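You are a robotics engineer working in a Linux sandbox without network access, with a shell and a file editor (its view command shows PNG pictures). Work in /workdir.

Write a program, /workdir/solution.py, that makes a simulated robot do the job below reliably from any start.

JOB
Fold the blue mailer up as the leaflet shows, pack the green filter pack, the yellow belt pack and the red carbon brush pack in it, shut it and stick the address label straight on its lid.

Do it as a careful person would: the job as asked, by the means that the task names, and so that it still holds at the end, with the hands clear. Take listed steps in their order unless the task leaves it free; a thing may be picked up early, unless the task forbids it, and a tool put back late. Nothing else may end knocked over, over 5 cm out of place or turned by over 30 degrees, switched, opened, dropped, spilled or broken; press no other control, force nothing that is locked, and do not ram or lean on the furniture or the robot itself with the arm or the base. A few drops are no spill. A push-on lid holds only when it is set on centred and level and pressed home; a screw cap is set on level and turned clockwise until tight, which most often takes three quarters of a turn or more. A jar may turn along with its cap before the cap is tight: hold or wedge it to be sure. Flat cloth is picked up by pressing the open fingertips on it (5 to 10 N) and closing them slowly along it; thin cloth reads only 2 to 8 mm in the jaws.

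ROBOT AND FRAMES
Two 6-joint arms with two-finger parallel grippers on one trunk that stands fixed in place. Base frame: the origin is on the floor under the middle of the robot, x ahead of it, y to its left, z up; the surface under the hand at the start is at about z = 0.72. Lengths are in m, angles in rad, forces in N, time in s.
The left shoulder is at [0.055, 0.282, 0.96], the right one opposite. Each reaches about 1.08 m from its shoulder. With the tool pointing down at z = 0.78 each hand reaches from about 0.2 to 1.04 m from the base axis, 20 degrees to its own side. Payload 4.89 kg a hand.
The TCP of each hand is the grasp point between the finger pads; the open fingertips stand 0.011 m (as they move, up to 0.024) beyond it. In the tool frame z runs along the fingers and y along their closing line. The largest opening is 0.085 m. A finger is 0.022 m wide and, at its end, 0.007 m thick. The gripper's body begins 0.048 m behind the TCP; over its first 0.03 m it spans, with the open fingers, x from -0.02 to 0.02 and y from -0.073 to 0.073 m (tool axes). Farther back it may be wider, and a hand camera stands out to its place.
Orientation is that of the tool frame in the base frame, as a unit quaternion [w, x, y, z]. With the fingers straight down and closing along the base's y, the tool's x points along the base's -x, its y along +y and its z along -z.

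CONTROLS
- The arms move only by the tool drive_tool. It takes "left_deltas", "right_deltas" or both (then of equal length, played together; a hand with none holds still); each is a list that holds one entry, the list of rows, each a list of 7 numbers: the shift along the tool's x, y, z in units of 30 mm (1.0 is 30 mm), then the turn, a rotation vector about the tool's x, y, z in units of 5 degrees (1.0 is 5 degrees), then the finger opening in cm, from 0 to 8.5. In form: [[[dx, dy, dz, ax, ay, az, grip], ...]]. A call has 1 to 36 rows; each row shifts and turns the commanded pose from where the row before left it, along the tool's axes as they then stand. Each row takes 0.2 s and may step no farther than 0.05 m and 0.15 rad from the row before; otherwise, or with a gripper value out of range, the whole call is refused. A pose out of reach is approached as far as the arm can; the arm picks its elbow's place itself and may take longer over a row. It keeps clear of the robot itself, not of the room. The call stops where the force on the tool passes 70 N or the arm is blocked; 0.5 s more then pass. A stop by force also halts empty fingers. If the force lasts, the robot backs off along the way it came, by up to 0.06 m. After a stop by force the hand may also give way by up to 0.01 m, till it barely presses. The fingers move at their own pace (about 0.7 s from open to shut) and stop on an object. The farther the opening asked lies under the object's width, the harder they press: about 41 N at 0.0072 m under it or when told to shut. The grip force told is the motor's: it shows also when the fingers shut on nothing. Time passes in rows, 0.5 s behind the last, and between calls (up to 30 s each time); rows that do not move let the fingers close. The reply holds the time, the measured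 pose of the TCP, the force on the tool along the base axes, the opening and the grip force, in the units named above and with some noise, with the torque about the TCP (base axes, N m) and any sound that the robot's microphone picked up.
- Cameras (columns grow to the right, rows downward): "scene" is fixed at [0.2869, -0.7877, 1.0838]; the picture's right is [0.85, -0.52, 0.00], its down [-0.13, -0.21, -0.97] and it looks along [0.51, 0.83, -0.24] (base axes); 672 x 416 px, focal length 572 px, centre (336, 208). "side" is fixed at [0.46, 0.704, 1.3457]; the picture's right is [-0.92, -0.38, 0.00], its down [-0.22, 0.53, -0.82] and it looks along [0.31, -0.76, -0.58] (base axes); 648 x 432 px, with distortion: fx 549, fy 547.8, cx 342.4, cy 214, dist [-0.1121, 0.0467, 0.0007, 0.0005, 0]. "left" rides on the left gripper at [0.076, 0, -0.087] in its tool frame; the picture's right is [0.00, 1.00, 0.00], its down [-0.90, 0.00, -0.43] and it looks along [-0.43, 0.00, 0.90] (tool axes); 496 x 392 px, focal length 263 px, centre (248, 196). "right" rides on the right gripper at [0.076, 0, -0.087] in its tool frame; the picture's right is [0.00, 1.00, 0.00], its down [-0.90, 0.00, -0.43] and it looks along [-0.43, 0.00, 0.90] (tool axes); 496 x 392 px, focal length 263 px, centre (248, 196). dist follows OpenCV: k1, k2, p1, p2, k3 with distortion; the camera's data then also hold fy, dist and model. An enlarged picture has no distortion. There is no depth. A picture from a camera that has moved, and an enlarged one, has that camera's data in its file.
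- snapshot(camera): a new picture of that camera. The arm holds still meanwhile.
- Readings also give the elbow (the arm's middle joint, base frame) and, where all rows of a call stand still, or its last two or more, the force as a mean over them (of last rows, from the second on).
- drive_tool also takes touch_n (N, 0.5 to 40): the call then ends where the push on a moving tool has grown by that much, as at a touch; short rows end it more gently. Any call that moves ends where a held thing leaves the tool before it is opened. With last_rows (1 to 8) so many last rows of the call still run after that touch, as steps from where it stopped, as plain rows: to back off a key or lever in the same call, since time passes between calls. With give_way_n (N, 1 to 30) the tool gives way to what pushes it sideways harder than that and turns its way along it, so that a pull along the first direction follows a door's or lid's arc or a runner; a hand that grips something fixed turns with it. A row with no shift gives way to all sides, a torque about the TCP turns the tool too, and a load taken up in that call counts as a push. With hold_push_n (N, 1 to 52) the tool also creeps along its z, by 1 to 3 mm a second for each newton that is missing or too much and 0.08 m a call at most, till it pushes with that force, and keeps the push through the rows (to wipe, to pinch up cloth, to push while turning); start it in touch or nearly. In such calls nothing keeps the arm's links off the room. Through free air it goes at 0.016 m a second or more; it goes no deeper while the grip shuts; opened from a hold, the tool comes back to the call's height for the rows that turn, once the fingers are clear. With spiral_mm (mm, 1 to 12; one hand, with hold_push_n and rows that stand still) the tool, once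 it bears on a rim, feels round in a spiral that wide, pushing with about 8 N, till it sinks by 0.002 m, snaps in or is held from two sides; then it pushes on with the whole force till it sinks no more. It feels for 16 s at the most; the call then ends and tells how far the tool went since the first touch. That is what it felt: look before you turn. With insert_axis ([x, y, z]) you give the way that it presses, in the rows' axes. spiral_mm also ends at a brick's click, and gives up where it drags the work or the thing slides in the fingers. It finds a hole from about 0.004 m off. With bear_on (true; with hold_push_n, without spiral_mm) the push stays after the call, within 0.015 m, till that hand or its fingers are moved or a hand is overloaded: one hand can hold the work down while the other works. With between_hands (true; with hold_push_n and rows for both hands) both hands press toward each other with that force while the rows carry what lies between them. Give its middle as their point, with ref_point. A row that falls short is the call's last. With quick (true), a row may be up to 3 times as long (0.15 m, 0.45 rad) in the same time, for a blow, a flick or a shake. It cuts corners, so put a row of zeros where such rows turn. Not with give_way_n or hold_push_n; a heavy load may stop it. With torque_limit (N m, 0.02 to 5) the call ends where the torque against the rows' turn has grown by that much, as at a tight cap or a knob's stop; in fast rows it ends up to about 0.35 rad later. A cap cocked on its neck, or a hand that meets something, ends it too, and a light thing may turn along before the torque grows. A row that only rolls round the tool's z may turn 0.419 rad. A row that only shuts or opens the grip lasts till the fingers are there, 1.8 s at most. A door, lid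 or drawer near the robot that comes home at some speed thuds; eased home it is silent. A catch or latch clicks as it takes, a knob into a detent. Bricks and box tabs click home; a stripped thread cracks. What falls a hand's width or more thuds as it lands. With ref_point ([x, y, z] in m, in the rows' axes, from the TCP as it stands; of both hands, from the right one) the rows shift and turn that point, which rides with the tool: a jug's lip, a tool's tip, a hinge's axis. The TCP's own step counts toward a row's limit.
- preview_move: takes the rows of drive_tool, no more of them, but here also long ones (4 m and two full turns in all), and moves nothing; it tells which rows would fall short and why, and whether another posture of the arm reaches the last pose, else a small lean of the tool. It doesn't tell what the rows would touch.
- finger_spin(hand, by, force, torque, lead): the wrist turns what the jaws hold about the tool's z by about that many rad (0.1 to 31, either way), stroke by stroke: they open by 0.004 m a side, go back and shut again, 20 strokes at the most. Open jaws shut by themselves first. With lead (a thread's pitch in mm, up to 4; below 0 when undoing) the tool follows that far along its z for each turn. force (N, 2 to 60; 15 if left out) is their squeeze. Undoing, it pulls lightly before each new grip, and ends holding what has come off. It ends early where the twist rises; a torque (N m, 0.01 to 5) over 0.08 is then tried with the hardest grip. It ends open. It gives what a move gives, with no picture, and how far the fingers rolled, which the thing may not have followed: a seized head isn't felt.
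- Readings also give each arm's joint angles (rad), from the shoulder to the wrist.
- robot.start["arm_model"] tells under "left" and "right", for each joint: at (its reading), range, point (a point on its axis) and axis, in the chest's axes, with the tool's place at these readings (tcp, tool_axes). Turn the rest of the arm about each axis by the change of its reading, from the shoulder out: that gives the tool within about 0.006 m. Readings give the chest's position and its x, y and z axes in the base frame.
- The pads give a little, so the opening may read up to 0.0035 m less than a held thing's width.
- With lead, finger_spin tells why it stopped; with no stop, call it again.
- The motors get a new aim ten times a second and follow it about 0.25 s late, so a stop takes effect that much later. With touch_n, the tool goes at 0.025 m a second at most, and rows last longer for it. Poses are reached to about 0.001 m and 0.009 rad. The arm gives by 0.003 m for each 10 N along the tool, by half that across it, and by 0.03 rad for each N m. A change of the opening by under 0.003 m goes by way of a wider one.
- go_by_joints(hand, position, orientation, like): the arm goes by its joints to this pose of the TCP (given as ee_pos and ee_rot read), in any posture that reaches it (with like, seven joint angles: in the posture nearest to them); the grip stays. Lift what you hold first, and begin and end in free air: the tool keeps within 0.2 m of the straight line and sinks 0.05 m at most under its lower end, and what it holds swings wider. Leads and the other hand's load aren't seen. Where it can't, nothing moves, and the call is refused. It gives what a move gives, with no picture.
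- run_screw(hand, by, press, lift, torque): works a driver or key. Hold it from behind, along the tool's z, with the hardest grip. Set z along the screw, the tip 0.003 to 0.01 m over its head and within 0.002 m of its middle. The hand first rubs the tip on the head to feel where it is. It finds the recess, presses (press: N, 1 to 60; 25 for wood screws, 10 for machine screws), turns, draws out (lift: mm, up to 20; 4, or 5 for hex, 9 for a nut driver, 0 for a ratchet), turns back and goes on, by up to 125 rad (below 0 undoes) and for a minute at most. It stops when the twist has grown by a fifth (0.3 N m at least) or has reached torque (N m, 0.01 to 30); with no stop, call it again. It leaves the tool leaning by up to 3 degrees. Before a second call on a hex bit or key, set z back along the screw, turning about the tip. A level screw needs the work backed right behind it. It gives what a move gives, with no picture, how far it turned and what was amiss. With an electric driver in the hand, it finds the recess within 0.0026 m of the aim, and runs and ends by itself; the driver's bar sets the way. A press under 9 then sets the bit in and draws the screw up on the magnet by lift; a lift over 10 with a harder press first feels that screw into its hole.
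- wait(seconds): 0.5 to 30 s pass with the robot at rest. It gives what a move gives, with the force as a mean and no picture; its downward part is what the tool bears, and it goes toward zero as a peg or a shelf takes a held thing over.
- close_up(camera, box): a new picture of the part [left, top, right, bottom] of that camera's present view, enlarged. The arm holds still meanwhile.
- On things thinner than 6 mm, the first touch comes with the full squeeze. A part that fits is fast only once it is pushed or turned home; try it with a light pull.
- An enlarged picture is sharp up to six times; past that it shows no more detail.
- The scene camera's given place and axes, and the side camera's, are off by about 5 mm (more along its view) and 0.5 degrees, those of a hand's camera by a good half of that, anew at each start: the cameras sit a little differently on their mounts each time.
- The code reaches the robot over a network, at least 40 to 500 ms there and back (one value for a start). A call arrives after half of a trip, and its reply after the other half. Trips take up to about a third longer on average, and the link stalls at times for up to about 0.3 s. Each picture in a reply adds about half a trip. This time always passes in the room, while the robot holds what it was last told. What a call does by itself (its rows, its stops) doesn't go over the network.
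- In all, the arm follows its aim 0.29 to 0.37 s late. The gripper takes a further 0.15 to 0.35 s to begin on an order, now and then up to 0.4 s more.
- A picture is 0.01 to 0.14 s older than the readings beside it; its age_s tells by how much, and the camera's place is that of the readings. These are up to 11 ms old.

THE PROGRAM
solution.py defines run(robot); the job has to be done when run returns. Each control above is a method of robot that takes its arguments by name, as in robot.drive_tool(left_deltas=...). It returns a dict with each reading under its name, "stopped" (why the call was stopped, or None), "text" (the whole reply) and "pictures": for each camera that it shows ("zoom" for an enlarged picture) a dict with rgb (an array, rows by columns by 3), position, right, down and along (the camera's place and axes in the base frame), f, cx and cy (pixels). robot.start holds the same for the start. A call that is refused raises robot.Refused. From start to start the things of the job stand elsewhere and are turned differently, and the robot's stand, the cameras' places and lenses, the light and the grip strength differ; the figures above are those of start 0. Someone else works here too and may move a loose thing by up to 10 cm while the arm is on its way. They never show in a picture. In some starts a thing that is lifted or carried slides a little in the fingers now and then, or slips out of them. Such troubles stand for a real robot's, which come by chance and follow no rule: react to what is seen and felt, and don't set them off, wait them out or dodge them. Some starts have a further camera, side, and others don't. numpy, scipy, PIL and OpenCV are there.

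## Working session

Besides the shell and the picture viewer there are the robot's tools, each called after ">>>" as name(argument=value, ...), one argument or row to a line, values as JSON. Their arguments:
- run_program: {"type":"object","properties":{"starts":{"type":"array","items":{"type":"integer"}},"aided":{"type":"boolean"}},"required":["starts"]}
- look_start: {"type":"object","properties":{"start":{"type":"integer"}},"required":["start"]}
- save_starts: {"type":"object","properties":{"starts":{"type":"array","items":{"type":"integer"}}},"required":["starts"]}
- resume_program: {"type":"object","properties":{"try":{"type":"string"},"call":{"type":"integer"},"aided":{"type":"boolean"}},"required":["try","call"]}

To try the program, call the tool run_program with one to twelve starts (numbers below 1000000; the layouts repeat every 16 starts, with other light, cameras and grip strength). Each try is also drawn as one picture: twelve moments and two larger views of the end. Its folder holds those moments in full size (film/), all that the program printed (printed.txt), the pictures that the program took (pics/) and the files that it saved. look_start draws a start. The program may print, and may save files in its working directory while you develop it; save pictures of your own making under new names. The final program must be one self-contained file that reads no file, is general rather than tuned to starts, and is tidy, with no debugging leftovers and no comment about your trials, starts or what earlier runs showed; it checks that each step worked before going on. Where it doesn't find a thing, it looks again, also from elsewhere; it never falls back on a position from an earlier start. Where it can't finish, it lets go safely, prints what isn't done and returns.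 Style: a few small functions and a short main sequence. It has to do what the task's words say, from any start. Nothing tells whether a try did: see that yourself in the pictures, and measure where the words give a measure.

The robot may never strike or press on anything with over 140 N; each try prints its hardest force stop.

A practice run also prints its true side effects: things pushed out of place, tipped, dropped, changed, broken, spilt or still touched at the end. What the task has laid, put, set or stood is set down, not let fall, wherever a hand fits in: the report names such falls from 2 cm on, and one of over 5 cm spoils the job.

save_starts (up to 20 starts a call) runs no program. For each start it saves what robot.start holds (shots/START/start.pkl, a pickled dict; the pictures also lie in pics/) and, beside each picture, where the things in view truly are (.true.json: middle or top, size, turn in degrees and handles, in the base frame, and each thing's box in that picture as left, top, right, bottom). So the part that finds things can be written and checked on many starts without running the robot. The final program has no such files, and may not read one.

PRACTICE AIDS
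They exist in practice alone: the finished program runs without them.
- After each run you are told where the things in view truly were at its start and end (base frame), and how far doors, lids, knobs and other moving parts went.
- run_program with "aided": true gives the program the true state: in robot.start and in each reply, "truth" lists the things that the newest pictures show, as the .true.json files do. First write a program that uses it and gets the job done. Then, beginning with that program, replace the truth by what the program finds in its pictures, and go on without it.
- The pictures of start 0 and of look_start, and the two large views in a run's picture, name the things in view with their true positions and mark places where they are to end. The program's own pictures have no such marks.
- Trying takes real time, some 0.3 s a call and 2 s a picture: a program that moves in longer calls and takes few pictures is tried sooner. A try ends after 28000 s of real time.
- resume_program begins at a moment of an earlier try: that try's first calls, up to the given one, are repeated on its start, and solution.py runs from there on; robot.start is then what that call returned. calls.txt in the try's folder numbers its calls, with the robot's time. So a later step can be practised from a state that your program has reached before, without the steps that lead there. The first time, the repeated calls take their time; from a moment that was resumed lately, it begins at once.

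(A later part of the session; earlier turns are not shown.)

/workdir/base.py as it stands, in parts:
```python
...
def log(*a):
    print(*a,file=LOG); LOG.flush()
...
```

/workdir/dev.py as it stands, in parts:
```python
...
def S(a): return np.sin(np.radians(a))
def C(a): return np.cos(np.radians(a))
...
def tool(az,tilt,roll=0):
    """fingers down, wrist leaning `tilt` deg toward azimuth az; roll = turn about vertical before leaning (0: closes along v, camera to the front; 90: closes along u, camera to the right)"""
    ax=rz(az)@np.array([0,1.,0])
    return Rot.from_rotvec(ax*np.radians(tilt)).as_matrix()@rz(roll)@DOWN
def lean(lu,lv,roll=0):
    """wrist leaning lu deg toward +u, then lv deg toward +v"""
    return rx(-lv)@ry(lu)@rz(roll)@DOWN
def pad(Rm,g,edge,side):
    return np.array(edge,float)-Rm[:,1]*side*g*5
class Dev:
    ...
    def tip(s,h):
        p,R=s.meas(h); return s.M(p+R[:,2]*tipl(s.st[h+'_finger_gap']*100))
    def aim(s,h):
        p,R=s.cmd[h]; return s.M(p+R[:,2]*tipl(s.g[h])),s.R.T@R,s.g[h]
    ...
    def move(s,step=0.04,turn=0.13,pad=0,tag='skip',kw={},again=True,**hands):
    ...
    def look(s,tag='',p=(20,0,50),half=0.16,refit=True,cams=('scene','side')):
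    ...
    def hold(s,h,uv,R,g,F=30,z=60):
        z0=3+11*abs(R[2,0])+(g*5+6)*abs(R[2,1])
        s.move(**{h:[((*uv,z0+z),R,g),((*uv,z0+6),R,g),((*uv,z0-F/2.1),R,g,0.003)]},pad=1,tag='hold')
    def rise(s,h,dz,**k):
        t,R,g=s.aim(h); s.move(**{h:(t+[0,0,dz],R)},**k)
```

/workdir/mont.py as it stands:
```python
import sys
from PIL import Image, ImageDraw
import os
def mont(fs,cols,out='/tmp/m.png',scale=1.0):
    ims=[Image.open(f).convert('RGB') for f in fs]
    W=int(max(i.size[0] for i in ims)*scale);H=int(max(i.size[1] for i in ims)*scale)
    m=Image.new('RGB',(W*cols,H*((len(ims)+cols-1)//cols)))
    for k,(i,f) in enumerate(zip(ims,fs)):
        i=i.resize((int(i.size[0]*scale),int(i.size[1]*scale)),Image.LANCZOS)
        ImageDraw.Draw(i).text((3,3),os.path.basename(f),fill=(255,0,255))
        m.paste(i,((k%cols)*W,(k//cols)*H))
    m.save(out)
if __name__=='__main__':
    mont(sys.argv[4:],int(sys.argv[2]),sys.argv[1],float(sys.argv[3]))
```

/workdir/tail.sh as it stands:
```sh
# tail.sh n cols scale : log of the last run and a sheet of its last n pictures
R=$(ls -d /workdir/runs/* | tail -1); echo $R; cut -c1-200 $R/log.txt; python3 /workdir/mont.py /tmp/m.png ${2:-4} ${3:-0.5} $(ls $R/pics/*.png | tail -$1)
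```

```bash
cd /workdir
cat > proto.py <<'EOF'
Z=np.array([0,0,1.]); SC=dict(refit=False,cams=('scene',)); HAND={1:'left',-1:'right'}
def drag(d,du):
    R=tool(90,20,90); d.hold('left',(20,0),R,8,F=9)
    d.move(left=((20+du,0,3+11*S(20)-4.3),R),step=0.008,pad=1); d.rise('left',30)
class Flap:
    def __init__(s,hinge,az,r):
        s.H=np.array([*hinge,1.5]); s.n=np.array([C(az),S(az),0]); s.r=r; s.az=az
    def dir(s,a): return s.n*C(a)+Z*S(a)
    def nrm(s,a): return Z*C(a)-s.n*S(a)
    def pt(s,a,r,t=-1.5): return s.H+s.dir(a)*r+s.nrm(a)*t
    def wp(s,p,R,g=4): return (pad(R,g,p,np.sign(R[:,1]@s.n)),R,g)
    def under(s,a,R,ov=14,g=4):
        up=-R[:,2]; a1=np.degrees(np.arctan2(up[2],up@s.n))
        return s.wp(s.pt(a,s.r)-up*ov if a<a1 else s.pt(a,s.r-ov),R,g)
def span(a,b,st): return np.linspace(a,b,int(np.ceil(abs(b-a)/st))+1)
CORNERS=np.array([(x,y*s,-z) for x in(-11,11) for s in(-1,1) for y,z in((6.5,0),(12,7))],float)
def poke(p,n,R,along=None):
    """closed tip touching the plane through p with normal n (pushing along n)"""
    P=CORNERS@R.T; k=P@n; c=(np.exp(k)@P)/np.exp(k).sum()
    return (p-n*k.max()-(0 if along is None else along*(c@along)),R,0)
def flift(d,h,f,R,P,top,rowdeg=1.5,fb=(),g=4):
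    at=lambda a,rr,dz=0:f.wp(f.pt(a,rr,-0.7)+Z*dz,R,g)
    d.move(**{h:[at(0,f.r+8,50),at(0,f.r+8,8),(*at(0,f.r+8,-2.5),0.004)]},pad=2); dz=-2.5
    z=d.tip(h)[2]-at(0,f.r)[0][2]
    if abs(z)>0.5 and d.F(h)[2]<1.5: dz-=z; d.move(**{h:at(0,f.r+8,dz)},pad=2,tag='level')
    rr=f.r-P/1.3
    d.move(**{h:at(0,rr,dz)},step=0.003,pad=3); a0=0; rep=[]
    for a in (*fb,top):
        F=d.F(h); rad=F@f.dir(a0); rep.append(f'{a0}:{rad:.1f}')
        if a0 and rad<1: log('   lost',*rep); raise RuntimeError('lost')
        rr-=np.clip((P-rad)/1.5,-6,6)
        d.move(**{h:[at(x,rr,(f.r-rr)*S(x)*0.6) for x in span(a0,a,rowdeg)]},step=0.01,pad=3); a0=a
    log(f'   #{d.n} lift radial',*rep,f'{top}:{d.F(h)@f.dir(top):.1f}')
    return at(top,f.r+12,(f.r-rr)*S(top)*0.6)
def arc(d,h,f,R,a0,a1,ov=14,deg=5,tag='arc',g=4):
    d.move(**{h:[f.under(a,R,ov,g) for a in span(a0,a1,deg)]},step=0.02,pad=2,tag=tag)
def press(d,h,F,way,most=22):
    t,R,g=d.aim(h); way=np.array(way,float)/np.linalg.norm(way)
    d.move(**{h:(t+way*most,R)},step=0.003,kw=dict(touch_n=F),tag='press')
    t,R,g=d.aim(h); f=-d.F(h)@way
    d.move(**{h:(t+way*F/2.1,R)},step=0.003,pad=12,tag='dwell')
def front(d):
    d.hold('left',(62,20),tool(90,35,90),6.5,F=27,z=20)
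    f=Flap((-53.7,-35),180,63)
    out=flift(d,'right',f,lean(-7,0,90),11,42,fb=(10,)); d.move(right=out)
    R=lean(-45,0,90)
    d.move(right=[f.wp(f.pt(0,85)+Z*30,R),f.wp(f.pt(0,75)+Z*7,R),f.wp(f.pt(0,58)+Z*7,R)])
    arc(d,'right',f,R,20,140,deg=7)
    front_end(d)
def front_end(d):
    f=Flap((-53.7,-35),180,63); R=lean(-45,0,90)
    t,R,g=d.aim('right'); d.move(right=(t+[5,0,-17],R),step=0.002,pad=10,tag='press'); d.look(p=(-40,0,30),half=0.11,**SC)
    arc(d,'right',f,R,140,70,deg=10,tag='skip'); t,R,g=d.aim('right'); d.move(right=(t-R[:,2]*40,R))
def back(d):
    d.rise('left',100); R=lean(7,0,90)
    d.move(right=((40,-200,140),R,4))
    d.hold('left',(-12,20),lean(-12,0,0),8,F=27,z=90)
    d.look(cams=('scene',))
    f=Flap((53.7,-112),0,155.5); L=dict(p=(60,-40,90),half=0.16,**SC)
    out=flift(d,'right',f,R,5.5,36,fb=(3,8,15,25),rowdeg=1.2)
    d.move(right=out)
    f=Flap((53.7,-73),0,181)
    def U(a):
        R=lean(0,-40,np.interp(a,[10,70],[0,90]))
        return (pad(R,4,f.pt(a,181,np.interp(a,[0,70],[-12,-1.5])),-1),R,4)
    w=U(5.5); d.move(right=[(w[0]+[0,-25,70],w[1]),(w[0]+[0,-25,0],w[1]),(*w,0.008)]+[U(x) for x in span(5.5,102,5)],pad=8,tag='arc')
    w=U(40); d.move(right=[U(x) for x in span(102,40,9)]+[(w[0]+[0,-40,20],w[1])]); d.look(**L)
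    d.rise('left',100)
    RL=tool(90,35,90); R=lean(10,-45,0)
    d.move(left=((-10,195,110),RL,6.5),right=(f.pt(36,181)+[10,-50,0],R,0)); d.hold('left',(0,195),RL,6.5,F=25,z=30); d.look(p=(60,-40,90),half=0.16,cams=('scene',))
def back3(d):
    R=lean(10,-45,0); L=dict(p=(20,-40,60),half=0.13,**SC)
    f=Flap((53.7,-70),0,181); U=lambda a,r=181,v=0:poke(f.pt(a,r)+[0,v,0],f.nrm(a),R,f.dir(a))
    d.move(right=[U(32,v=-40)]+[U(a) for a in span(32,130,6)]+[U(132,r,np.interp(r,[50,140],[-12,0])) for r in span(181,50,15)]+[U(140,50,-12)],pad=2,tag='over'); d.look(**L)
    t,R,g=d.aim('right'); d.move(right=(t+[-5,0,-17],R),step=0.002,pad=10,tag='press'); d.look(**L)
    w=U(70,50,-12); d.move(right=[U(a,50,-12) for a in span(140,70,8)]+[(w[0]+[15,-80,10],R)]); d.look(**{**L,'cams':('scene','side')})
def ear_wp(su,sv,al,W=82):
    w=np.array([su*C(W),0,S(W)]); m=np.array([-su*S(W),0,C(W)]); V=np.array([0,sv,0.])
    e=V*C(al)+m*S(al); n=m*C(al)-V*S(al)
    p,R,g=poke(np.array([su*53.7,sv*95.7,1.5])+w*9+e*36-n*1.5,n,lean(-su*np.interp(al,[60,130],[0,10]),sv*45,0),e)
    p[2]=max(p[2],12)
    return (p,R,0)
def ear(d,su,sv,top=158,cams=('scene',)):
    h=HAND[sv]; L=dict(p=(0,sv*90,40),half=0.08,refit=False,cams=cams)
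    w=ear_wp(su,sv,-24); e=ear_wp(su,sv,65)
    d.move(**{h:[(w[0]+[0,sv*55,60],w[1],0),(w[0]+[0,sv*30,15],w[1])]+[ear_wp(su,sv,x) for x in span(-24,top,9)]},pad=8,tag='ear')
    d.move(**{h:[ear_wp(su,sv,x) for x in span(top,65,15)]+[(e[0]+[0,sv*60,50],e[1])]}); d.look(**L)
def nudge(d,su,sv,cams=('scene',)):
    h=HAND[sv]; R=lean(su*10,sv*45,0); f=Flap((su*53.7,sv*80),90-su*90,60); U=lambda a:poke(f.pt(a,40),f.nrm(a),R,f.dir(a))
    w=U(60); d.move(**{h:[(w[0]+[0,sv*90,30],R,0),w]+[U(a) for a in span(60,96,5)]},pad=3,tag='nudge')
    d.move(**{h:[w,(w[0]+[0,sv*90,30],R,0)]}); d.look(p=(0,sv*60,40),half=0.11,refit=False,cams=cams)
def side1(d,sg,cams=('scene',)):
    h=HAND[sg]; f=Flap((0,sg*165.5),sg*90,65); R=lean(0,sg*7,0)
    out=flift(d,h,f,R,7,58,fb=(10,32),rowdeg=2); d.move(**{h:out})
    d.look(p=(0,sg*130,30),half=0.11,cams=cams)
def side2(d,sg,cams=('scene',)):
    h=HAND[sg]; L=dict(p=(0,sg*90,55),half=0.09,refit=False,cams=cams)
    def W(x,z,tilt,g):   # (x,z): inner finger's inner tip corner
        R=lean(0,sg*tilt,0); return (np.array([-6,sg*x,z])+sg*R[:,1]*(g*5+6.5),R,g)
    big=lambda a:W(98.5+110*C(a),1.5+110*S(a),np.interp(a,[0,30,100],[38,38,5]),0)
    small=lambda b:W(93+47*C(b)+2*S(b),65.2+47*S(b)-2*C(b),np.interp(b,[110,150],[5,0]),np.interp(b,[110,165],[0,5]))
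    w=big(4.5); d.move(**{h:[(w[0]+[0,sg*35,50],w[1],0),(w[0]+[0,sg*35,0],w[1]),(*w,0.008)]+[big(x) for x in span(4.5,100,5)]+[small(x) for x in span(110,180,5)]},pad=2,tag='roll'); d.look(**L)
    R=lean(0,0,0); P=lambda g,z:(np.array([-6,sg*(101.5-g*5),z]),R,g)
    d.move(**{h:P(5,32)},step=0.005,pad=2,tag='down'); d.look(**L)
    for gs in ((4.5,4,3.5,3,2.5),(2.1,1.7,1.3),(0.8,)):
        d.move(**{h:[P(g,32) for g in gs for _ in (0,1)]},pad=3,tag=f'pinch {gs[-1]}'); d.look(**L)
EOF
cat > solution.py <<'EOF'
exec(open('/workdir/dev.py').read()); exec(open('/workdir/proto.py').read())
def run(robot):
    d=Dev(robot,(19,19))
    front_end(d); back(d); back3(d)
    d.move(right=((-40,-200,120),lean(0,-45,0),0))
    ear(d,-1,-1); ear(d,1,-1)
EOF
```

```text
(no output)
```

>>> resume_program(
  try="019_start0",
  call=19,
  aided=true,
)

```text
start 0: the program crashed; ended at 76 s after 15 calls; force stops 0; side effects: spares mailer is still touched; picture: runs/026_start0/film.png
truly, at the start (base frame, m): blue mailer middle [0.676, -0.041, 0.721], turned -92.0 degrees; green filter pack middle [0.752, 0.267, 0.729], turned -176.0 degrees; blue mailer inside top [0.68, -0.041, 0.723], turned -92.0 degrees; yellow belt pack middle [0.934, 0.267, 0.728], turned 32.0 degrees; red carbon brush pack middle [0.905, 0.148, 0.729], turned -23.0 degrees; address label middle [0.806, -0.305, 0.795], turned -128.0 degrees; blue mailer left inner wall middle [0.684, 0.158, 0.721], turned to 0.0 degrees (shut 90.0, open 0.0); blue mailer left wall top middle [0.683, 0.124, 0.721], turned to 0.0 degrees (shut 90.0, open 0.0); blue mailer left outer wall middle [0.682, 0.089, 0.721], turned to -0.0 degrees (shut 90.0, open 0.0); blue mailer left front ear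 middle [0.597, 0.081, 0.721], turned to -0.0 degrees (shut 90.0, open 0.0); blue mailer right inner wall middle [0.667, -0.239, 0.721], turned to 0.0 degrees (shut 90.0, open 0.0); blue mailer right wall top middle [0.669, -0.205, 0.721], turned to 0.0 degrees (shut 90.0, open 0.0); blue mailer left back ear middle [0.765, 0.074, 0.721], turned to 0.0 degrees (shut 90.0, open 0.0); label feeder middle [0.844, -0.335, 0.757], turned -128.0 degrees; blue mailer right outer wall middle [0.67, -0.17, 0.721], turned to -0.0 degrees (shut 90.0, open 0.0); blue mailer right front ear middle [0.587, -0.155, 0.721], turned to -0.0 degrees (shut 90.0, open 0.0)
truly, at the end (base frame, m): blue mailer middle [0.661, -0.039, 0.721], turned -92.0 degrees; green filter pack middle [0.752, 0.267, 0.729], turned -176.0 degrees; blue mailer inside top [0.665, -0.039, 0.723], turned -92.0 degrees; yellow belt pack middle [0.934, 0.267, 0.728], turned 32.0 degrees; red carbon brush pack middle [0.905, 0.148, 0.729], turned -23.0 degrees; address label middle [0.806, -0.305, 0.795], turned -128.0 degrees; blue mailer front wall middle [0.602, -0.038, 0.752], turned to 81.1 degrees (shut 90.0, open 0.0); blue mailer right lid wing middle [0.826, -0.154, 0.722], turned to 0.7 degrees (shut 90.0, open 0.0); blue mailer back wall middle [0.746, -0.042, 0.722], turned to 0.3 degrees (shut 90.0, open 0.0); blue mailer left front ear middle [0.606, 0.081, 0.751], turned to -0.6 degrees (shut 90.0, open 0.0); blue mailer left outer wall middle [0.665, 0.091, 0.722], turned to 0.1 degrees (shut 90.0, open 0.0); blue mailer right back ear middle [0.741, -0.16, 0.722], turned to 0.2 degrees (shut 90.0, open 0.0); blue mailer lid middle [0.829, -0.044, 0.722], turned to -0.4 degrees (shut 90.0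, open 0.0); blue mailer right front ear middle [0.599, -0.156, 0.751], turned to -0.6 degrees (shut 90.0, open 0.0); blue mailer left back ear middle [0.748, 0.077, 0.722], turned to 0.1 degrees (shut 90.0, open 0.0); blue mailer left wall top middle [0.666, 0.125, 0.722], turned to -0.1 degrees (shut 90.0, open 0.0)
truly, parts that move: blue mailer left inner wall turns from 90 (shut) to 0 (open) degrees: 0 at the start, 0 to 0 on the way, 0 at the end; blue mailer left wall top turns from 90 (shut) to 0 (open) degrees: 0 at the start, -0.1 to 0 on the way, -0.1 at the end; blue mailer left outer wall turns from 90 (shut) to 0 (open) degrees: -0 at the start, -0 to 0.1 on the way, 0.1 at the end; blue mailer left front ear turns from 90 (shut) to 0 (open) degrees: -0 at the start, -12.4 to -0 on the way, -0.6 at the end; blue mailer right inner wall turns from 90 (shut) to 0 (open) degrees: 0 at the start, 0 to 0 on the way, -0 at the end; blue mailer right wall top turns from 90 (shut) to 0 (open) degrees: 0 at the start, 0 to 0 on the way, -0 at the end; blue mailer left back ear turns from 90 (shut) to 0 (open) degrees: 0 at the start, 0 to 0.1 on the way, 0.1 at the end; blue mailer right outer wall turns from 90 (shut) to 0 (open) degrees: -0 at the start, -0 to 0.1 on the way, 0 at the end
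Traceback (most recent call last):
  File "solution.py", line 4, in run
    front_end(d); back(d); back3(d)
                  ~~~~^^^
  File "<string>", line 60, in back
  File "<string>", line 30, in flift
RuntimeError: lost
```

```bash
cd /workdir && ./tail.sh 8 4 0.5
```

```text
/workdir/runs/026_start0
#20 t=45.1 press R tip[ -1.4 -33.9  33.5] F[-8.7  0.5  3. ] g42.6
   #21 ANG  (bw~1) FW=141 LFE=-12 RFE=-12 | base [4. 0. 1.] -91.0 0 real 7
   (held thing left) stopped in row 3 (left hand): the held t
#27 t=59.7 hold L tip[-12.9  18.3   4.9] F[-2.3  1.3 24.4] g82.4
   #28 ANG  (bw~1) FW=81 | base [3. 0. 1.] -91.0 0 real 25
   lost 0:5.1 3:6.8 8:5.0 15:3.4 25:0.3
```

View /tmp/m.png

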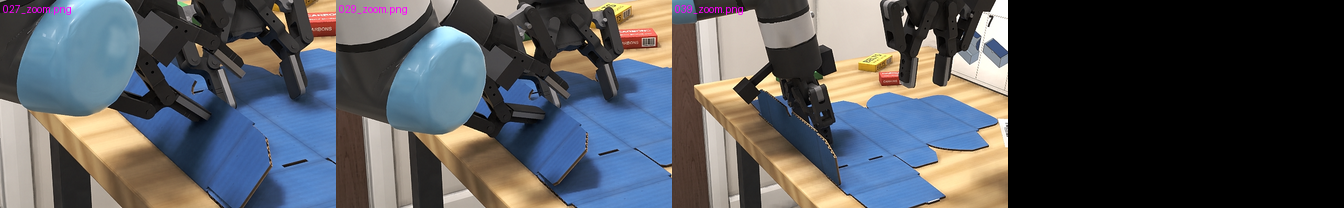

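```bash
cd /workdir && cat base.py && cat dev.py
```

```text
import numpy as np, cv2, json, pickle, os, sys
from scipy.spatial.transform import Rotation as Rot, Slerp
np.set_printoptions(precision=4, suppress=True, linewidth=160)
def qmat(q): return Rot.from_quat([q[1],q[2],q[3],q[0]]).as_matrix()
def matq(R):
    x,y,z,w=Rot.from_matrix(R).as_quat(); return [w,x,y,z]
def rz(d): return Rot.from_euler('z',d,degrees=True).as_matrix()
def ry(d): return Rot.from_euler('y',d,degrees=True).as_matrix()
def rx(d): return Rot.from_euler('x',d,degrees=True).as_matrix()
DOWN=np.diag([-1.,1.,-1.])
def rows_to(p,R,p2,R2,g,step=0.04,turn=0.13):
    rv=Rot.from_matrix(R.T@R2).as_rotvec()
    n=int(max(1,np.ceil(np.linalg.norm(p2-p)/step),np.ceil(np.linalg.norm(rv)/turn)))
    rows=[];Rc=R
    for i in range(n):
        d=Rc.T@(p2-p)/n
        rows.append([*(d/0.03),*(np.degrees(rv/n)/5),g])
        Rc=Rc@Rot.from_rotvec(rv/n).as_matrix()
    return [[float(x) for x in r] for r in rows]
LOG=open('log.txt','w')
def log(*a):
    print(*a,file=LOG); LOG.flush()
def project(cam,P):
    d=np.asarray(P,float)-np.asarray(cam['position'])
    z=d@np.asarray(cam['along'])
    return np.stack([cam['cx']+cam['f']*(d@np.asarray(cam['right']))/z, cam['cy']+cam['f']*(d@np.asarray(cam['down']))/z],-1)
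exec(open('/workdir/base.py').read())
import time, glob
T0=time.time()
HANDS=('left','right')
def S(a): return np.sin(np.radians(a))
def C(a): return np.cos(np.radians(a))
def tipl(g):  # fingertip beyond TCP at opening g (cm)
    return np.interp(g,[0,2,4,6,8.5],[0.0238,0.0238,0.0224,0.019,0.0107])
def tool(az,tilt,roll=0):
    """fingers down, wrist leaning `tilt` deg toward azimuth az; roll = turn about vertical before leaning (0: closes along v, camera to the front; 90: closes along u, camera to the right)"""
    ax=rz(az)@np.array([0,1.,0])
    return Rot.from_rotvec(ax*np.radians(tilt)).as_matrix()@rz(roll)@DOWN
def lean(lu,lv,roll=0):
    """wrist leaning lu deg toward +u, then lv deg toward +v"""
    return rx(-lv)@ry(lu)@rz(roll)@DOWN
def pad(Rm,g,edge,side):
    return np.array(edge,float)-Rm[:,1]*side*g*5
class Dev:
    KEEP=('st','T','g','cmd','O','R','cam0','mem')
    def __init__(s,robot,src=None):
        s.r=robot; s.hist={}; s.mem={}
        if src:
            h=pickle.load(open(glob.glob(f'/workdir/runs/{src[0]:03d}*/state.pkl')[0],'rb'))
            s.__dict__.update(pickle.loads(h[src[1]])); s.n=src[1]; s.hist={k:v for k,v in h.items() if k<=s.n}; return
        s.n=0; s.st=robot.start; s.T={}; s.g={h:8.5 for h in HANDS}
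        s.cmd={h:s.meas(h) for h in HANDS}
        s.cam0={k:{**{a:b for a,b in c.items() if a!='rgb'},'shape':c['rgb'].shape[:2]} for k,c in robot.start['pictures'].items()}
        s.upd(robot.start); s.fit()
    def save(s):
        s.hist[s.n]=pickle.dumps({k:getattr(s,k) for k in s.KEEP})
        pickle.dump(s.hist,open('state.pkl','wb'))
    def call(s,name,**k):
        s.upd(getattr(s.r,name)(**k)); s.n+=1; s.save()
    def upd(s,st):
        if 't' in st: s.st={k:v for k,v in st.items() if k not in('pictures','truth','arm_model')}
        s.pics=st['pictures']
        for t in st.get('truth') or []: s.T[t['name']]=t; t['t']=s.st['t']
    def meas(s,h): return np.array(s.st[h+'_ee_pos']),qmat(s.st[h+'_ee_rot'])
    def W(s,p): return s.O+s.R@(np.array(p,float)/1000)
    def M(s,p): return s.R.T@(np.array(p)-s.O)*1000
    def tip(s,h):
        p,R=s.meas(h); return s.M(p+R[:,2]*tipl(s.st[h+'_finger_gap']*100))
    def aim(s,h):
        p,R=s.cmd[h]; return s.M(p+R[:,2]*tipl(s.g[h])),s.R.T@R,s.g[h]
    def F(s,h): return s.R.T@np.array(s.st[h+'_ft_force'])
    def rows(s,h,wps,step,turn):
        p,R=s.cmd[h]; g=s.g[h]; out=[]
        for w in wps:
            tip,Rm=w[0],w[1]; g=w[2] if len(w)>2 and w[2] is not None else g
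            R2=s.R@Rm; p2=s.W(tip)-R2[:,2]*tipl(g)
            out+=rows_to(p,R,p2,R2,g,w[3] if len(w)>3 else step,turn); p,R=p2,R2
        return out,(p,R),g
    def move(s,step=0.04,turn=0.13,pad=0,tag='skip',kw={},again=True,**hands):
        rows={};end={}
        for h,w in hands.items():
            if isinstance(w,tuple): w=[w]
            rows[h],end[h],s.g[h]=s.rows(h,w,step,turn)
        n=max(len(r) for r in rows.values())+pad
        for h in rows: rows[h]+=[[0,0,0,0,0,0,s.g[h]]]*(n-len(rows[h]))
        for i in range(0,n,36):
            s.call('drive_tool',**{h+'_deltas':[r[i:i+36]] for h,r in rows.items()},**kw)
            if s.st['stopped']: break
        if s.st['stopped'] and 'left the tool' in s.st['text'] and again:
            if 'row 1 ' not in s.st['stopped']: log('   (held thing left)',s.st['stopped'][:40])
            for h in rows: s.cmd[h]=s.meas(h)
            rest={}
            for h,w in hands.items():
                w=[w] if isinstance(w,tuple) else w
                k=int(s.st['stopped'].split('row ')[1].split()[0].strip(':,'))+i
                rest[h]=w[min(len(w)-1,int((k-1)*len(w)/max(1,n-pad))):]
            return s.move(step,turn,pad,tag,kw,False,**rest)
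        for h in rows: s.cmd[h]=s.meas(h) if s.st['stopped'] else end[h]
        if s.st['stopped'] and 'passed its limit' in s.st['stopped']:
            for h in HANDS: s.cmd[h]=s.meas(h)
            s.save(); s.show(tag); raise RuntimeError('force')
        s.save(); s.show(tag,list(rows))
        if 'out of reach' in s.st['text']:
            log(s.st['text'][-600:])
            if max(np.linalg.norm(s.cmd[h][0]-s.meas(h)[0]) for h in rows)>0.03: raise RuntimeError('reach')
    def show(s,tag,hs=HANDS):
        extra=[l for l in s.st['text'].split('\n') if not l.startswith(('t:','left_','right_','chest','left joints','right joints','stops so far'))]
        if tag=='skip' and not extra: return
        log(f"#{s.n} t={s.st['t']} {tag}",*[f"{h[0].upper()} tip{np.round(s.tip(h),1)} F{np.round(s.F(h),1)} g{s.st[h+'_finger_gap']*1000:.1f}" for h in hs],*[e[:90] for e in extra])
    def wait(s,t):
        while t>0: s.call('wait',seconds=min(t,30)); t-=30
    def zoom(s,p=(40,0,30),half=0.13,cam='scene'):
        c=s.cam0[cam]
        P=s.W(p); u,v=project(c,P); k=half*c['f']/np.linalg.norm(P-c['position']); H,Wd=c['shape']
        b=[max(0,int(u-k*1.5)),max(0,int(v-k)),min(Wd,int(u+k*1.5)),min(H,int(v+k))]
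        s.call('close_up',camera=cam,box=b)
    def snap(s,cam): s.call('snapshot',camera=cam)
    def look(s,tag='',p=(20,0,50),half=0.16,refit=True,cams=('scene','side')):
        for c in cams: s.zoom(p,half,c) if c in('scene','side') else s.snap(c)
        m=s.T['blue mailer']; o=[]
        for n,t in s.T.items():
            if 'now' in t and s.st['t']-t['t']<0.01 and abs(t['now'])>2.5: o.append(''.join(w[0] for w in n.split()[2:]).upper().replace('LW','Wg' if 'wing' in n else 'LW')+f"={t['now']:.0f}")
        for k in ('back','front'):
            e=[t for n,t in s.T.items() if k+' ear' in n and s.st['t']-t['t']<0.01 and abs(t['now'])<3]
            if e and not any(x.startswith(k[0].upper()+'W') for x in o):
                c=s.M(e[0]['centre']); o.append(f"({k[0]}w~{np.degrees(np.arctan2(c[2]-1.5,c[0]*(1 if k=='back' else -1)-53.7)):.0f})")
        log(f'   #{s.n} ANG',tag,' '.join(sorted(o)),'| base',np.round(s.M(m['centre'])),m['yaw'],m['tilt'],f'real {time.time()-T0:.0f}')
        if refit: s.fit(); s.save()
    def fit(s):
        m=s.T['blue mailer']; A=[(0,0)];B=[m['centre'][:2]]; ys=[m['yaw']+90]
        for n,t in s.T.items():
            if s.st['t']-t['t']>0.01: continue
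            k=n[12:]; sg=1 if 'left' in k else -1
            if 'outer wall' in k:
                A.append((0,sg*.0985));B.append(t['pivot'][:2]); ys.append(np.degrees(np.arctan2(sg*t['axis'][1],sg*t['axis'][0])))
        s.R=rz(np.mean(ys)); s.O=np.r_[np.mean(np.array(B)-np.array(A)@s.R[:2,:2].T,0),0.72]
    def now(s,n): return s.T['blue mailer '+n]['now']
    def hold(s,h,uv,R,g,F=30,z=60):
        z0=3+11*abs(R[2,0])+(g*5+6)*abs(R[2,1])
        s.move(**{h:[((*uv,z0+z),R,g),((*uv,z0+6),R,g),((*uv,z0-F/2.1),R,g,0.003)]},pad=1,tag='hold')
    def rise(s,h,dz,**k):
        t,R,g=s.aim(h); s.move(**{h:(t+[0,0,dz],R)},**k)
```

```bash
cd /workdir && cat proto.py && cat solution.py && cat tail.sh last.sh && ls runs && nproc
```

```text
Z=np.array([0,0,1.]); SC=dict(refit=False,cams=('scene',)); HAND={1:'left',-1:'right'}
def drag(d,du):
    R=tool(90,20,90); d.hold('left',(20,0),R,8,F=9)
    d.move(left=((20+du,0,3+11*S(20)-4.3),R),step=0.008,pad=1); d.rise('left',30)
class Flap:
    def __init__(s,hinge,az,r):
        s.H=np.array([*hinge,1.5]); s.n=np.array([C(az),S(az),0]); s.r=r; s.az=az
    def dir(s,a): return s.n*C(a)+Z*S(a)
    def nrm(s,a): return Z*C(a)-s.n*S(a)
    def pt(s,a,r,t=-1.5): return s.H+s.dir(a)*r+s.nrm(a)*t
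    def wp(s,p,R,g=4): return (pad(R,g,p,np.sign(R[:,1]@s.n)),R,g)
    def under(s,a,R,ov=14,g=4):
        up=-R[:,2]; a1=np.degrees(np.arctan2(up[2],up@s.n))
        return s.wp(s.pt(a,s.r)-up*ov if a<a1 else s.pt(a,s.r-ov),R,g)
def span(a,b,st): return np.linspace(a,b,int(np.ceil(abs(b-a)/st))+1)
CORNERS=np.array([(x,y*s,-z) for x in(-11,11) for s in(-1,1) for y,z in((6.5,0),(12,7))],float)
def poke(p,n,R,along=None):
    """closed tip touching the plane through p with normal n (pushing along n)"""
    P=CORNERS@R.T; k=P@n; c=(np.exp(k)@P)/np.exp(k).sum()
    return (p-n*k.max()-(0 if along is None else along*(c@along)),R,0)
def flift(d,h,f,R,P,top,rowdeg=1.5,fb=(),g=4):
    at=lambda a,rr,dz=0:f.wp(f.pt(a,rr,-0.7)+Z*dz,R,g)
    d.move(**{h:[at(0,f.r+8,50),at(0,f.r+8,8),(*at(0,f.r+8,-2.5),0.004)]},pad=2); dz=-2.5
    z=d.tip(h)[2]-at(0,f.r)[0][2]
    if abs(z)>0.5 and d.F(h)[2]<1.5: dz-=z; d.move(**{h:at(0,f.r+8,dz)},pad=2,tag='level')
    rr=f.r-P/1.3
    d.move(**{h:at(0,rr,dz)},step=0.003,pad=3); a0=0; rep=[]
    for a in (*fb,top):
        F=d.F(h); rad=F@f.dir(a0); rep.append(f'{a0}:{rad:.1f}')
        if a0 and rad<1: log('   lost',*rep); raise RuntimeError('lost')
        rr-=np.clip((P-rad)/1.5,-6,6)
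        d.move(**{h:[at(x,rr,(f.r-rr)*S(x)*0.6) for x in span(a0,a,rowdeg)]},step=0.01,pad=3); a0=a
    log(f'   #{d.n} lift radial',*rep,f'{top}:{d.F(h)@f.dir(top):.1f}')
    return at(top,f.r+12,(f.r-rr)*S(top)*0.6)
def arc(d,h,f,R,a0,a1,ov=14,deg=5,tag='arc',g=4):
    d.move(**{h:[f.under(a,R,ov,g) for a in span(a0,a1,deg)]},step=0.02,pad=2,tag=tag)
def press(d,h,F,way,most=22):
    t,R,g=d.aim(h); way=np.array(way,float)/np.linalg.norm(way)
    d.move(**{h:(t+way*most,R)},step=0.003,kw=dict(touch_n=F),tag='press')
    t,R,g=d.aim(h); f=-d.F(h)@way
    d.move(**{h:(t+way*F/2.1,R)},step=0.003,pad=12,tag='dwell')
def front(d):
    d.hold('left',(62,20),tool(90,35,90),6.5,F=27,z=20)
    f=Flap((-53.7,-35),180,63)
    out=flift(d,'right',f,lean(-7,0,90),11,42,fb=(10,)); d.move(right=out)
    R=lean(-45,0,90)
    d.move(right=[f.wp(f.pt(0,85)+Z*30,R),f.wp(f.pt(0,75)+Z*7,R),f.wp(f.pt(0,58)+Z*7,R)])
    arc(d,'right',f,R,20,140,deg=7)
    front_end(d)
def front_end(d):
    f=Flap((-53.7,-35),180,63); R=lean(-45,0,90)
    t,R,g=d.aim('right'); d.move(right=(t+[5,0,-17],R),step=0.002,pad=10,tag='press'); d.look(p=(-40,0,30),half=0.11,**SC)
    arc(d,'right',f,R,140,70,deg=10,tag='skip'); t,R,g=d.aim('right'); d.move(right=(t-R[:,2]*40,R))
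def back(d):
    d.rise('left',100); R=lean(7,0,90)
    d.move(right=((40,-200,140),R,4))
    d.hold('left',(-12,20),lean(-12,0,0),8,F=27,z=90)
    d.look(cams=('scene',))
    f=Flap((53.7,-112),0,155.5); L=dict(p=(60,-40,90),half=0.16,**SC)
    out=flift(d,'right',f,R,5.5,36,fb=(3,8,15,25),rowdeg=1.2)
    d.move(right=out)
    f=Flap((53.7,-73),0,181)
    def U(a):
        R=lean(0,-40,np.interp(a,[10,70],[0,90]))
        return (pad(R,4,f.pt(a,181,np.interp(a,[0,70],[-12,-1.5])),-1),R,4)
    w=U(5.5); d.move(right=[(w[0]+[0,-25,70],w[1]),(w[0]+[0,-25,0],w[1]),(*w,0.008)]+[U(x) for x in span(5.5,102,5)],pad=8,tag='arc')
    w=U(40); d.move(right=[U(x) for x in span(102,40,9)]+[(w[0]+[0,-40,20],w[1])]); d.look(**L)
    d.rise('left',100)
    RL=tool(90,35,90); R=lean(10,-45,0)
    d.move(left=((-10,195,110),RL,6.5),right=(f.pt(36,181)+[10,-50,0],R,0)); d.hold('left',(0,195),RL,6.5,F=25,z=30); d.look(p=(60,-40,90),half=0.16,cams=('scene',))
def back3(d):
    R=lean(10,-45,0); L=dict(p=(20,-40,60),half=0.13,**SC)
    f=Flap((53.7,-70),0,181); U=lambda a,r=181,v=0:poke(f.pt(a,r)+[0,v,0],f.nrm(a),R,f.dir(a))
    d.move(right=[U(32,v=-40)]+[U(a) for a in span(32,130,6)]+[U(132,r,np.interp(r,[50,140],[-12,0])) for r in span(181,50,15)]+[U(140,50,-12)],pad=2,tag='over'); d.look(**L)
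    t,R,g=d.aim('right'); d.move(right=(t+[-5,0,-17],R),step=0.002,pad=10,tag='press'); d.look(**L)
    w=U(70,50,-12); d.move(right=[U(a,50,-12) for a in span(140,70,8)]+[(w[0]+[15,-80,10],R)]); d.look(**{**L,'cams':('scene','side')})
def ear_wp(su,sv,al,W=82):
    w=np.array([su*C(W),0,S(W)]); m=np.array([-su*S(W),0,C(W)]); V=np.array([0,sv,0.])
    e=V*C(al)+m*S(al); n=m*C(al)-V*S(al)
    p,R,g=poke(np.array([su*53.7,sv*95.7,1.5])+w*9+e*36-n*1.5,n,lean(-su*np.interp(al,[60,130],[0,10]),sv*45,0),e)
    p[2]=max(p[2],12)
    return (p,R,0)
def ear(d,su,sv,top=158,cams=('scene',)):
    h=HAND[sv]; L=dict(p=(0,sv*90,40),half=0.08,refit=False,cams=cams)
    w=ear_wp(su,sv,-24); e=ear_wp(su,sv,65)
    d.move(**{h:[(w[0]+[0,sv*55,60],w[1],0),(w[0]+[0,sv*30,15],w[1])]+[ear_wp(su,sv,x) for x in span(-24,top,9)]},pad=8,tag='ear')
    d.move(**{h:[ear_wp(su,sv,x) for x in span(top,65,15)]+[(e[0]+[0,sv*60,50],e[1])]}); d.look(**L)
def nudge(d,su,sv,cams=('scene',)):
    h=HAND[sv]; R=lean(su*10,sv*45,0); f=Flap((su*53.7,sv*80),90-su*90,60); U=lambda a:poke(f.pt(a,40),f.nrm(a),R,f.dir(a))
    w=U(60); d.move(**{h:[(w[0]+[0,sv*90,30],R,0),w]+[U(a) for a in span(60,96,5)]},pad=3,tag='nudge')
    d.move(**{h:[w,(w[0]+[0,sv*90,30],R,0)]}); d.look(p=(0,sv*60,40),half=0.11,refit=False,cams=cams)
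def side1(d,sg,cams=('scene',)):
    h=HAND[sg]; f=Flap((0,sg*165.5),sg*90,65); R=lean(0,sg*7,0)
    out=flift(d,h,f,R,7,58,fb=(10,32),rowdeg=2); d.move(**{h:out})
    d.look(p=(0,sg*130,30),half=0.11,cams=cams)
def side2(d,sg,cams=('scene',)):
    h=HAND[sg]; L=dict(p=(0,sg*90,55),half=0.09,refit=False,cams=cams)
    def W(x,z,tilt,g):   # (x,z): inner finger's inner tip corner
        R=lean(0,sg*tilt,0); return (np.array([-6,sg*x,z])+sg*R[:,1]*(g*5+6.5),R,g)
    big=lambda a:W(98.5+110*C(a),1.5+110*S(a),np.interp(a,[0,30,100],[38,38,5]),0)
    small=lambda b:W(93+47*C(b)+2*S(b),65.2+47*S(b)-2*C(b),np.interp(b,[110,150],[5,0]),np.interp(b,[110,165],[0,5]))
    w=big(4.5); d.move(**{h:[(w[0]+[0,sg*35,50],w[1],0),(w[0]+[0,sg*35,0],w[1]),(*w,0.008)]+[big(x) for x in span(4.5,100,5)]+[small(x) for x in span(110,180,5)]},pad=2,tag='roll'); d.look(**L)
    R=lean(0,0,0); P=lambda g,z:(np.array([-6,sg*(101.5-g*5),z]),R,g)
    d.move(**{h:P(5,32)},step=0.005,pad=2,tag='down'); d.look(**L)
    for gs in ((4.5,4,3.5,3,2.5),(2.1,1.7,1.3),(0.8,)):
        d.move(**{h:[P(g,32) for g in gs for _ in (0,1)]},pad=3,tag=f'pinch {gs[-1]}'); d.look(**L)
exec(open('/workdir/dev.py').read()); exec(open('/workdir/proto.py').read())
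def run(robot):
    d=Dev(robot,(19,19))
    front_end(d); back(d); back3(d)
    d.move(right=((-40,-200,120),lean(0,-45,0),0))
    ear(d,-1,-1); ear(d,1,-1)
# tail.sh n cols scale : log of the last run and a sheet of its last n pictures
R=$(ls -d /workdir/runs/* | tail -1); echo $R; cut -c1-200 $R/log.txt; python3 /workdir/mont.py /tmp/m.png ${2:-4} ${3:-0.5} $(ls $R/pics/*.png | tail -$1)
R=$(ls -d /workdir/runs/* | tail -1); echo $R; cut -c1-${1:-230} $R/log.txt
002_start0
003_start0
004_start0
005_start0
006_start0
007_start0
008_start0
009_start0
010_start0
011_start0
012_start0
013_start0
014_start0
015_start0
016_start0
017_start0
018_start0
019_start0
020_start0
021_start0
022_start0
023_start0
024_start0
025_start0
026_start0
2
```

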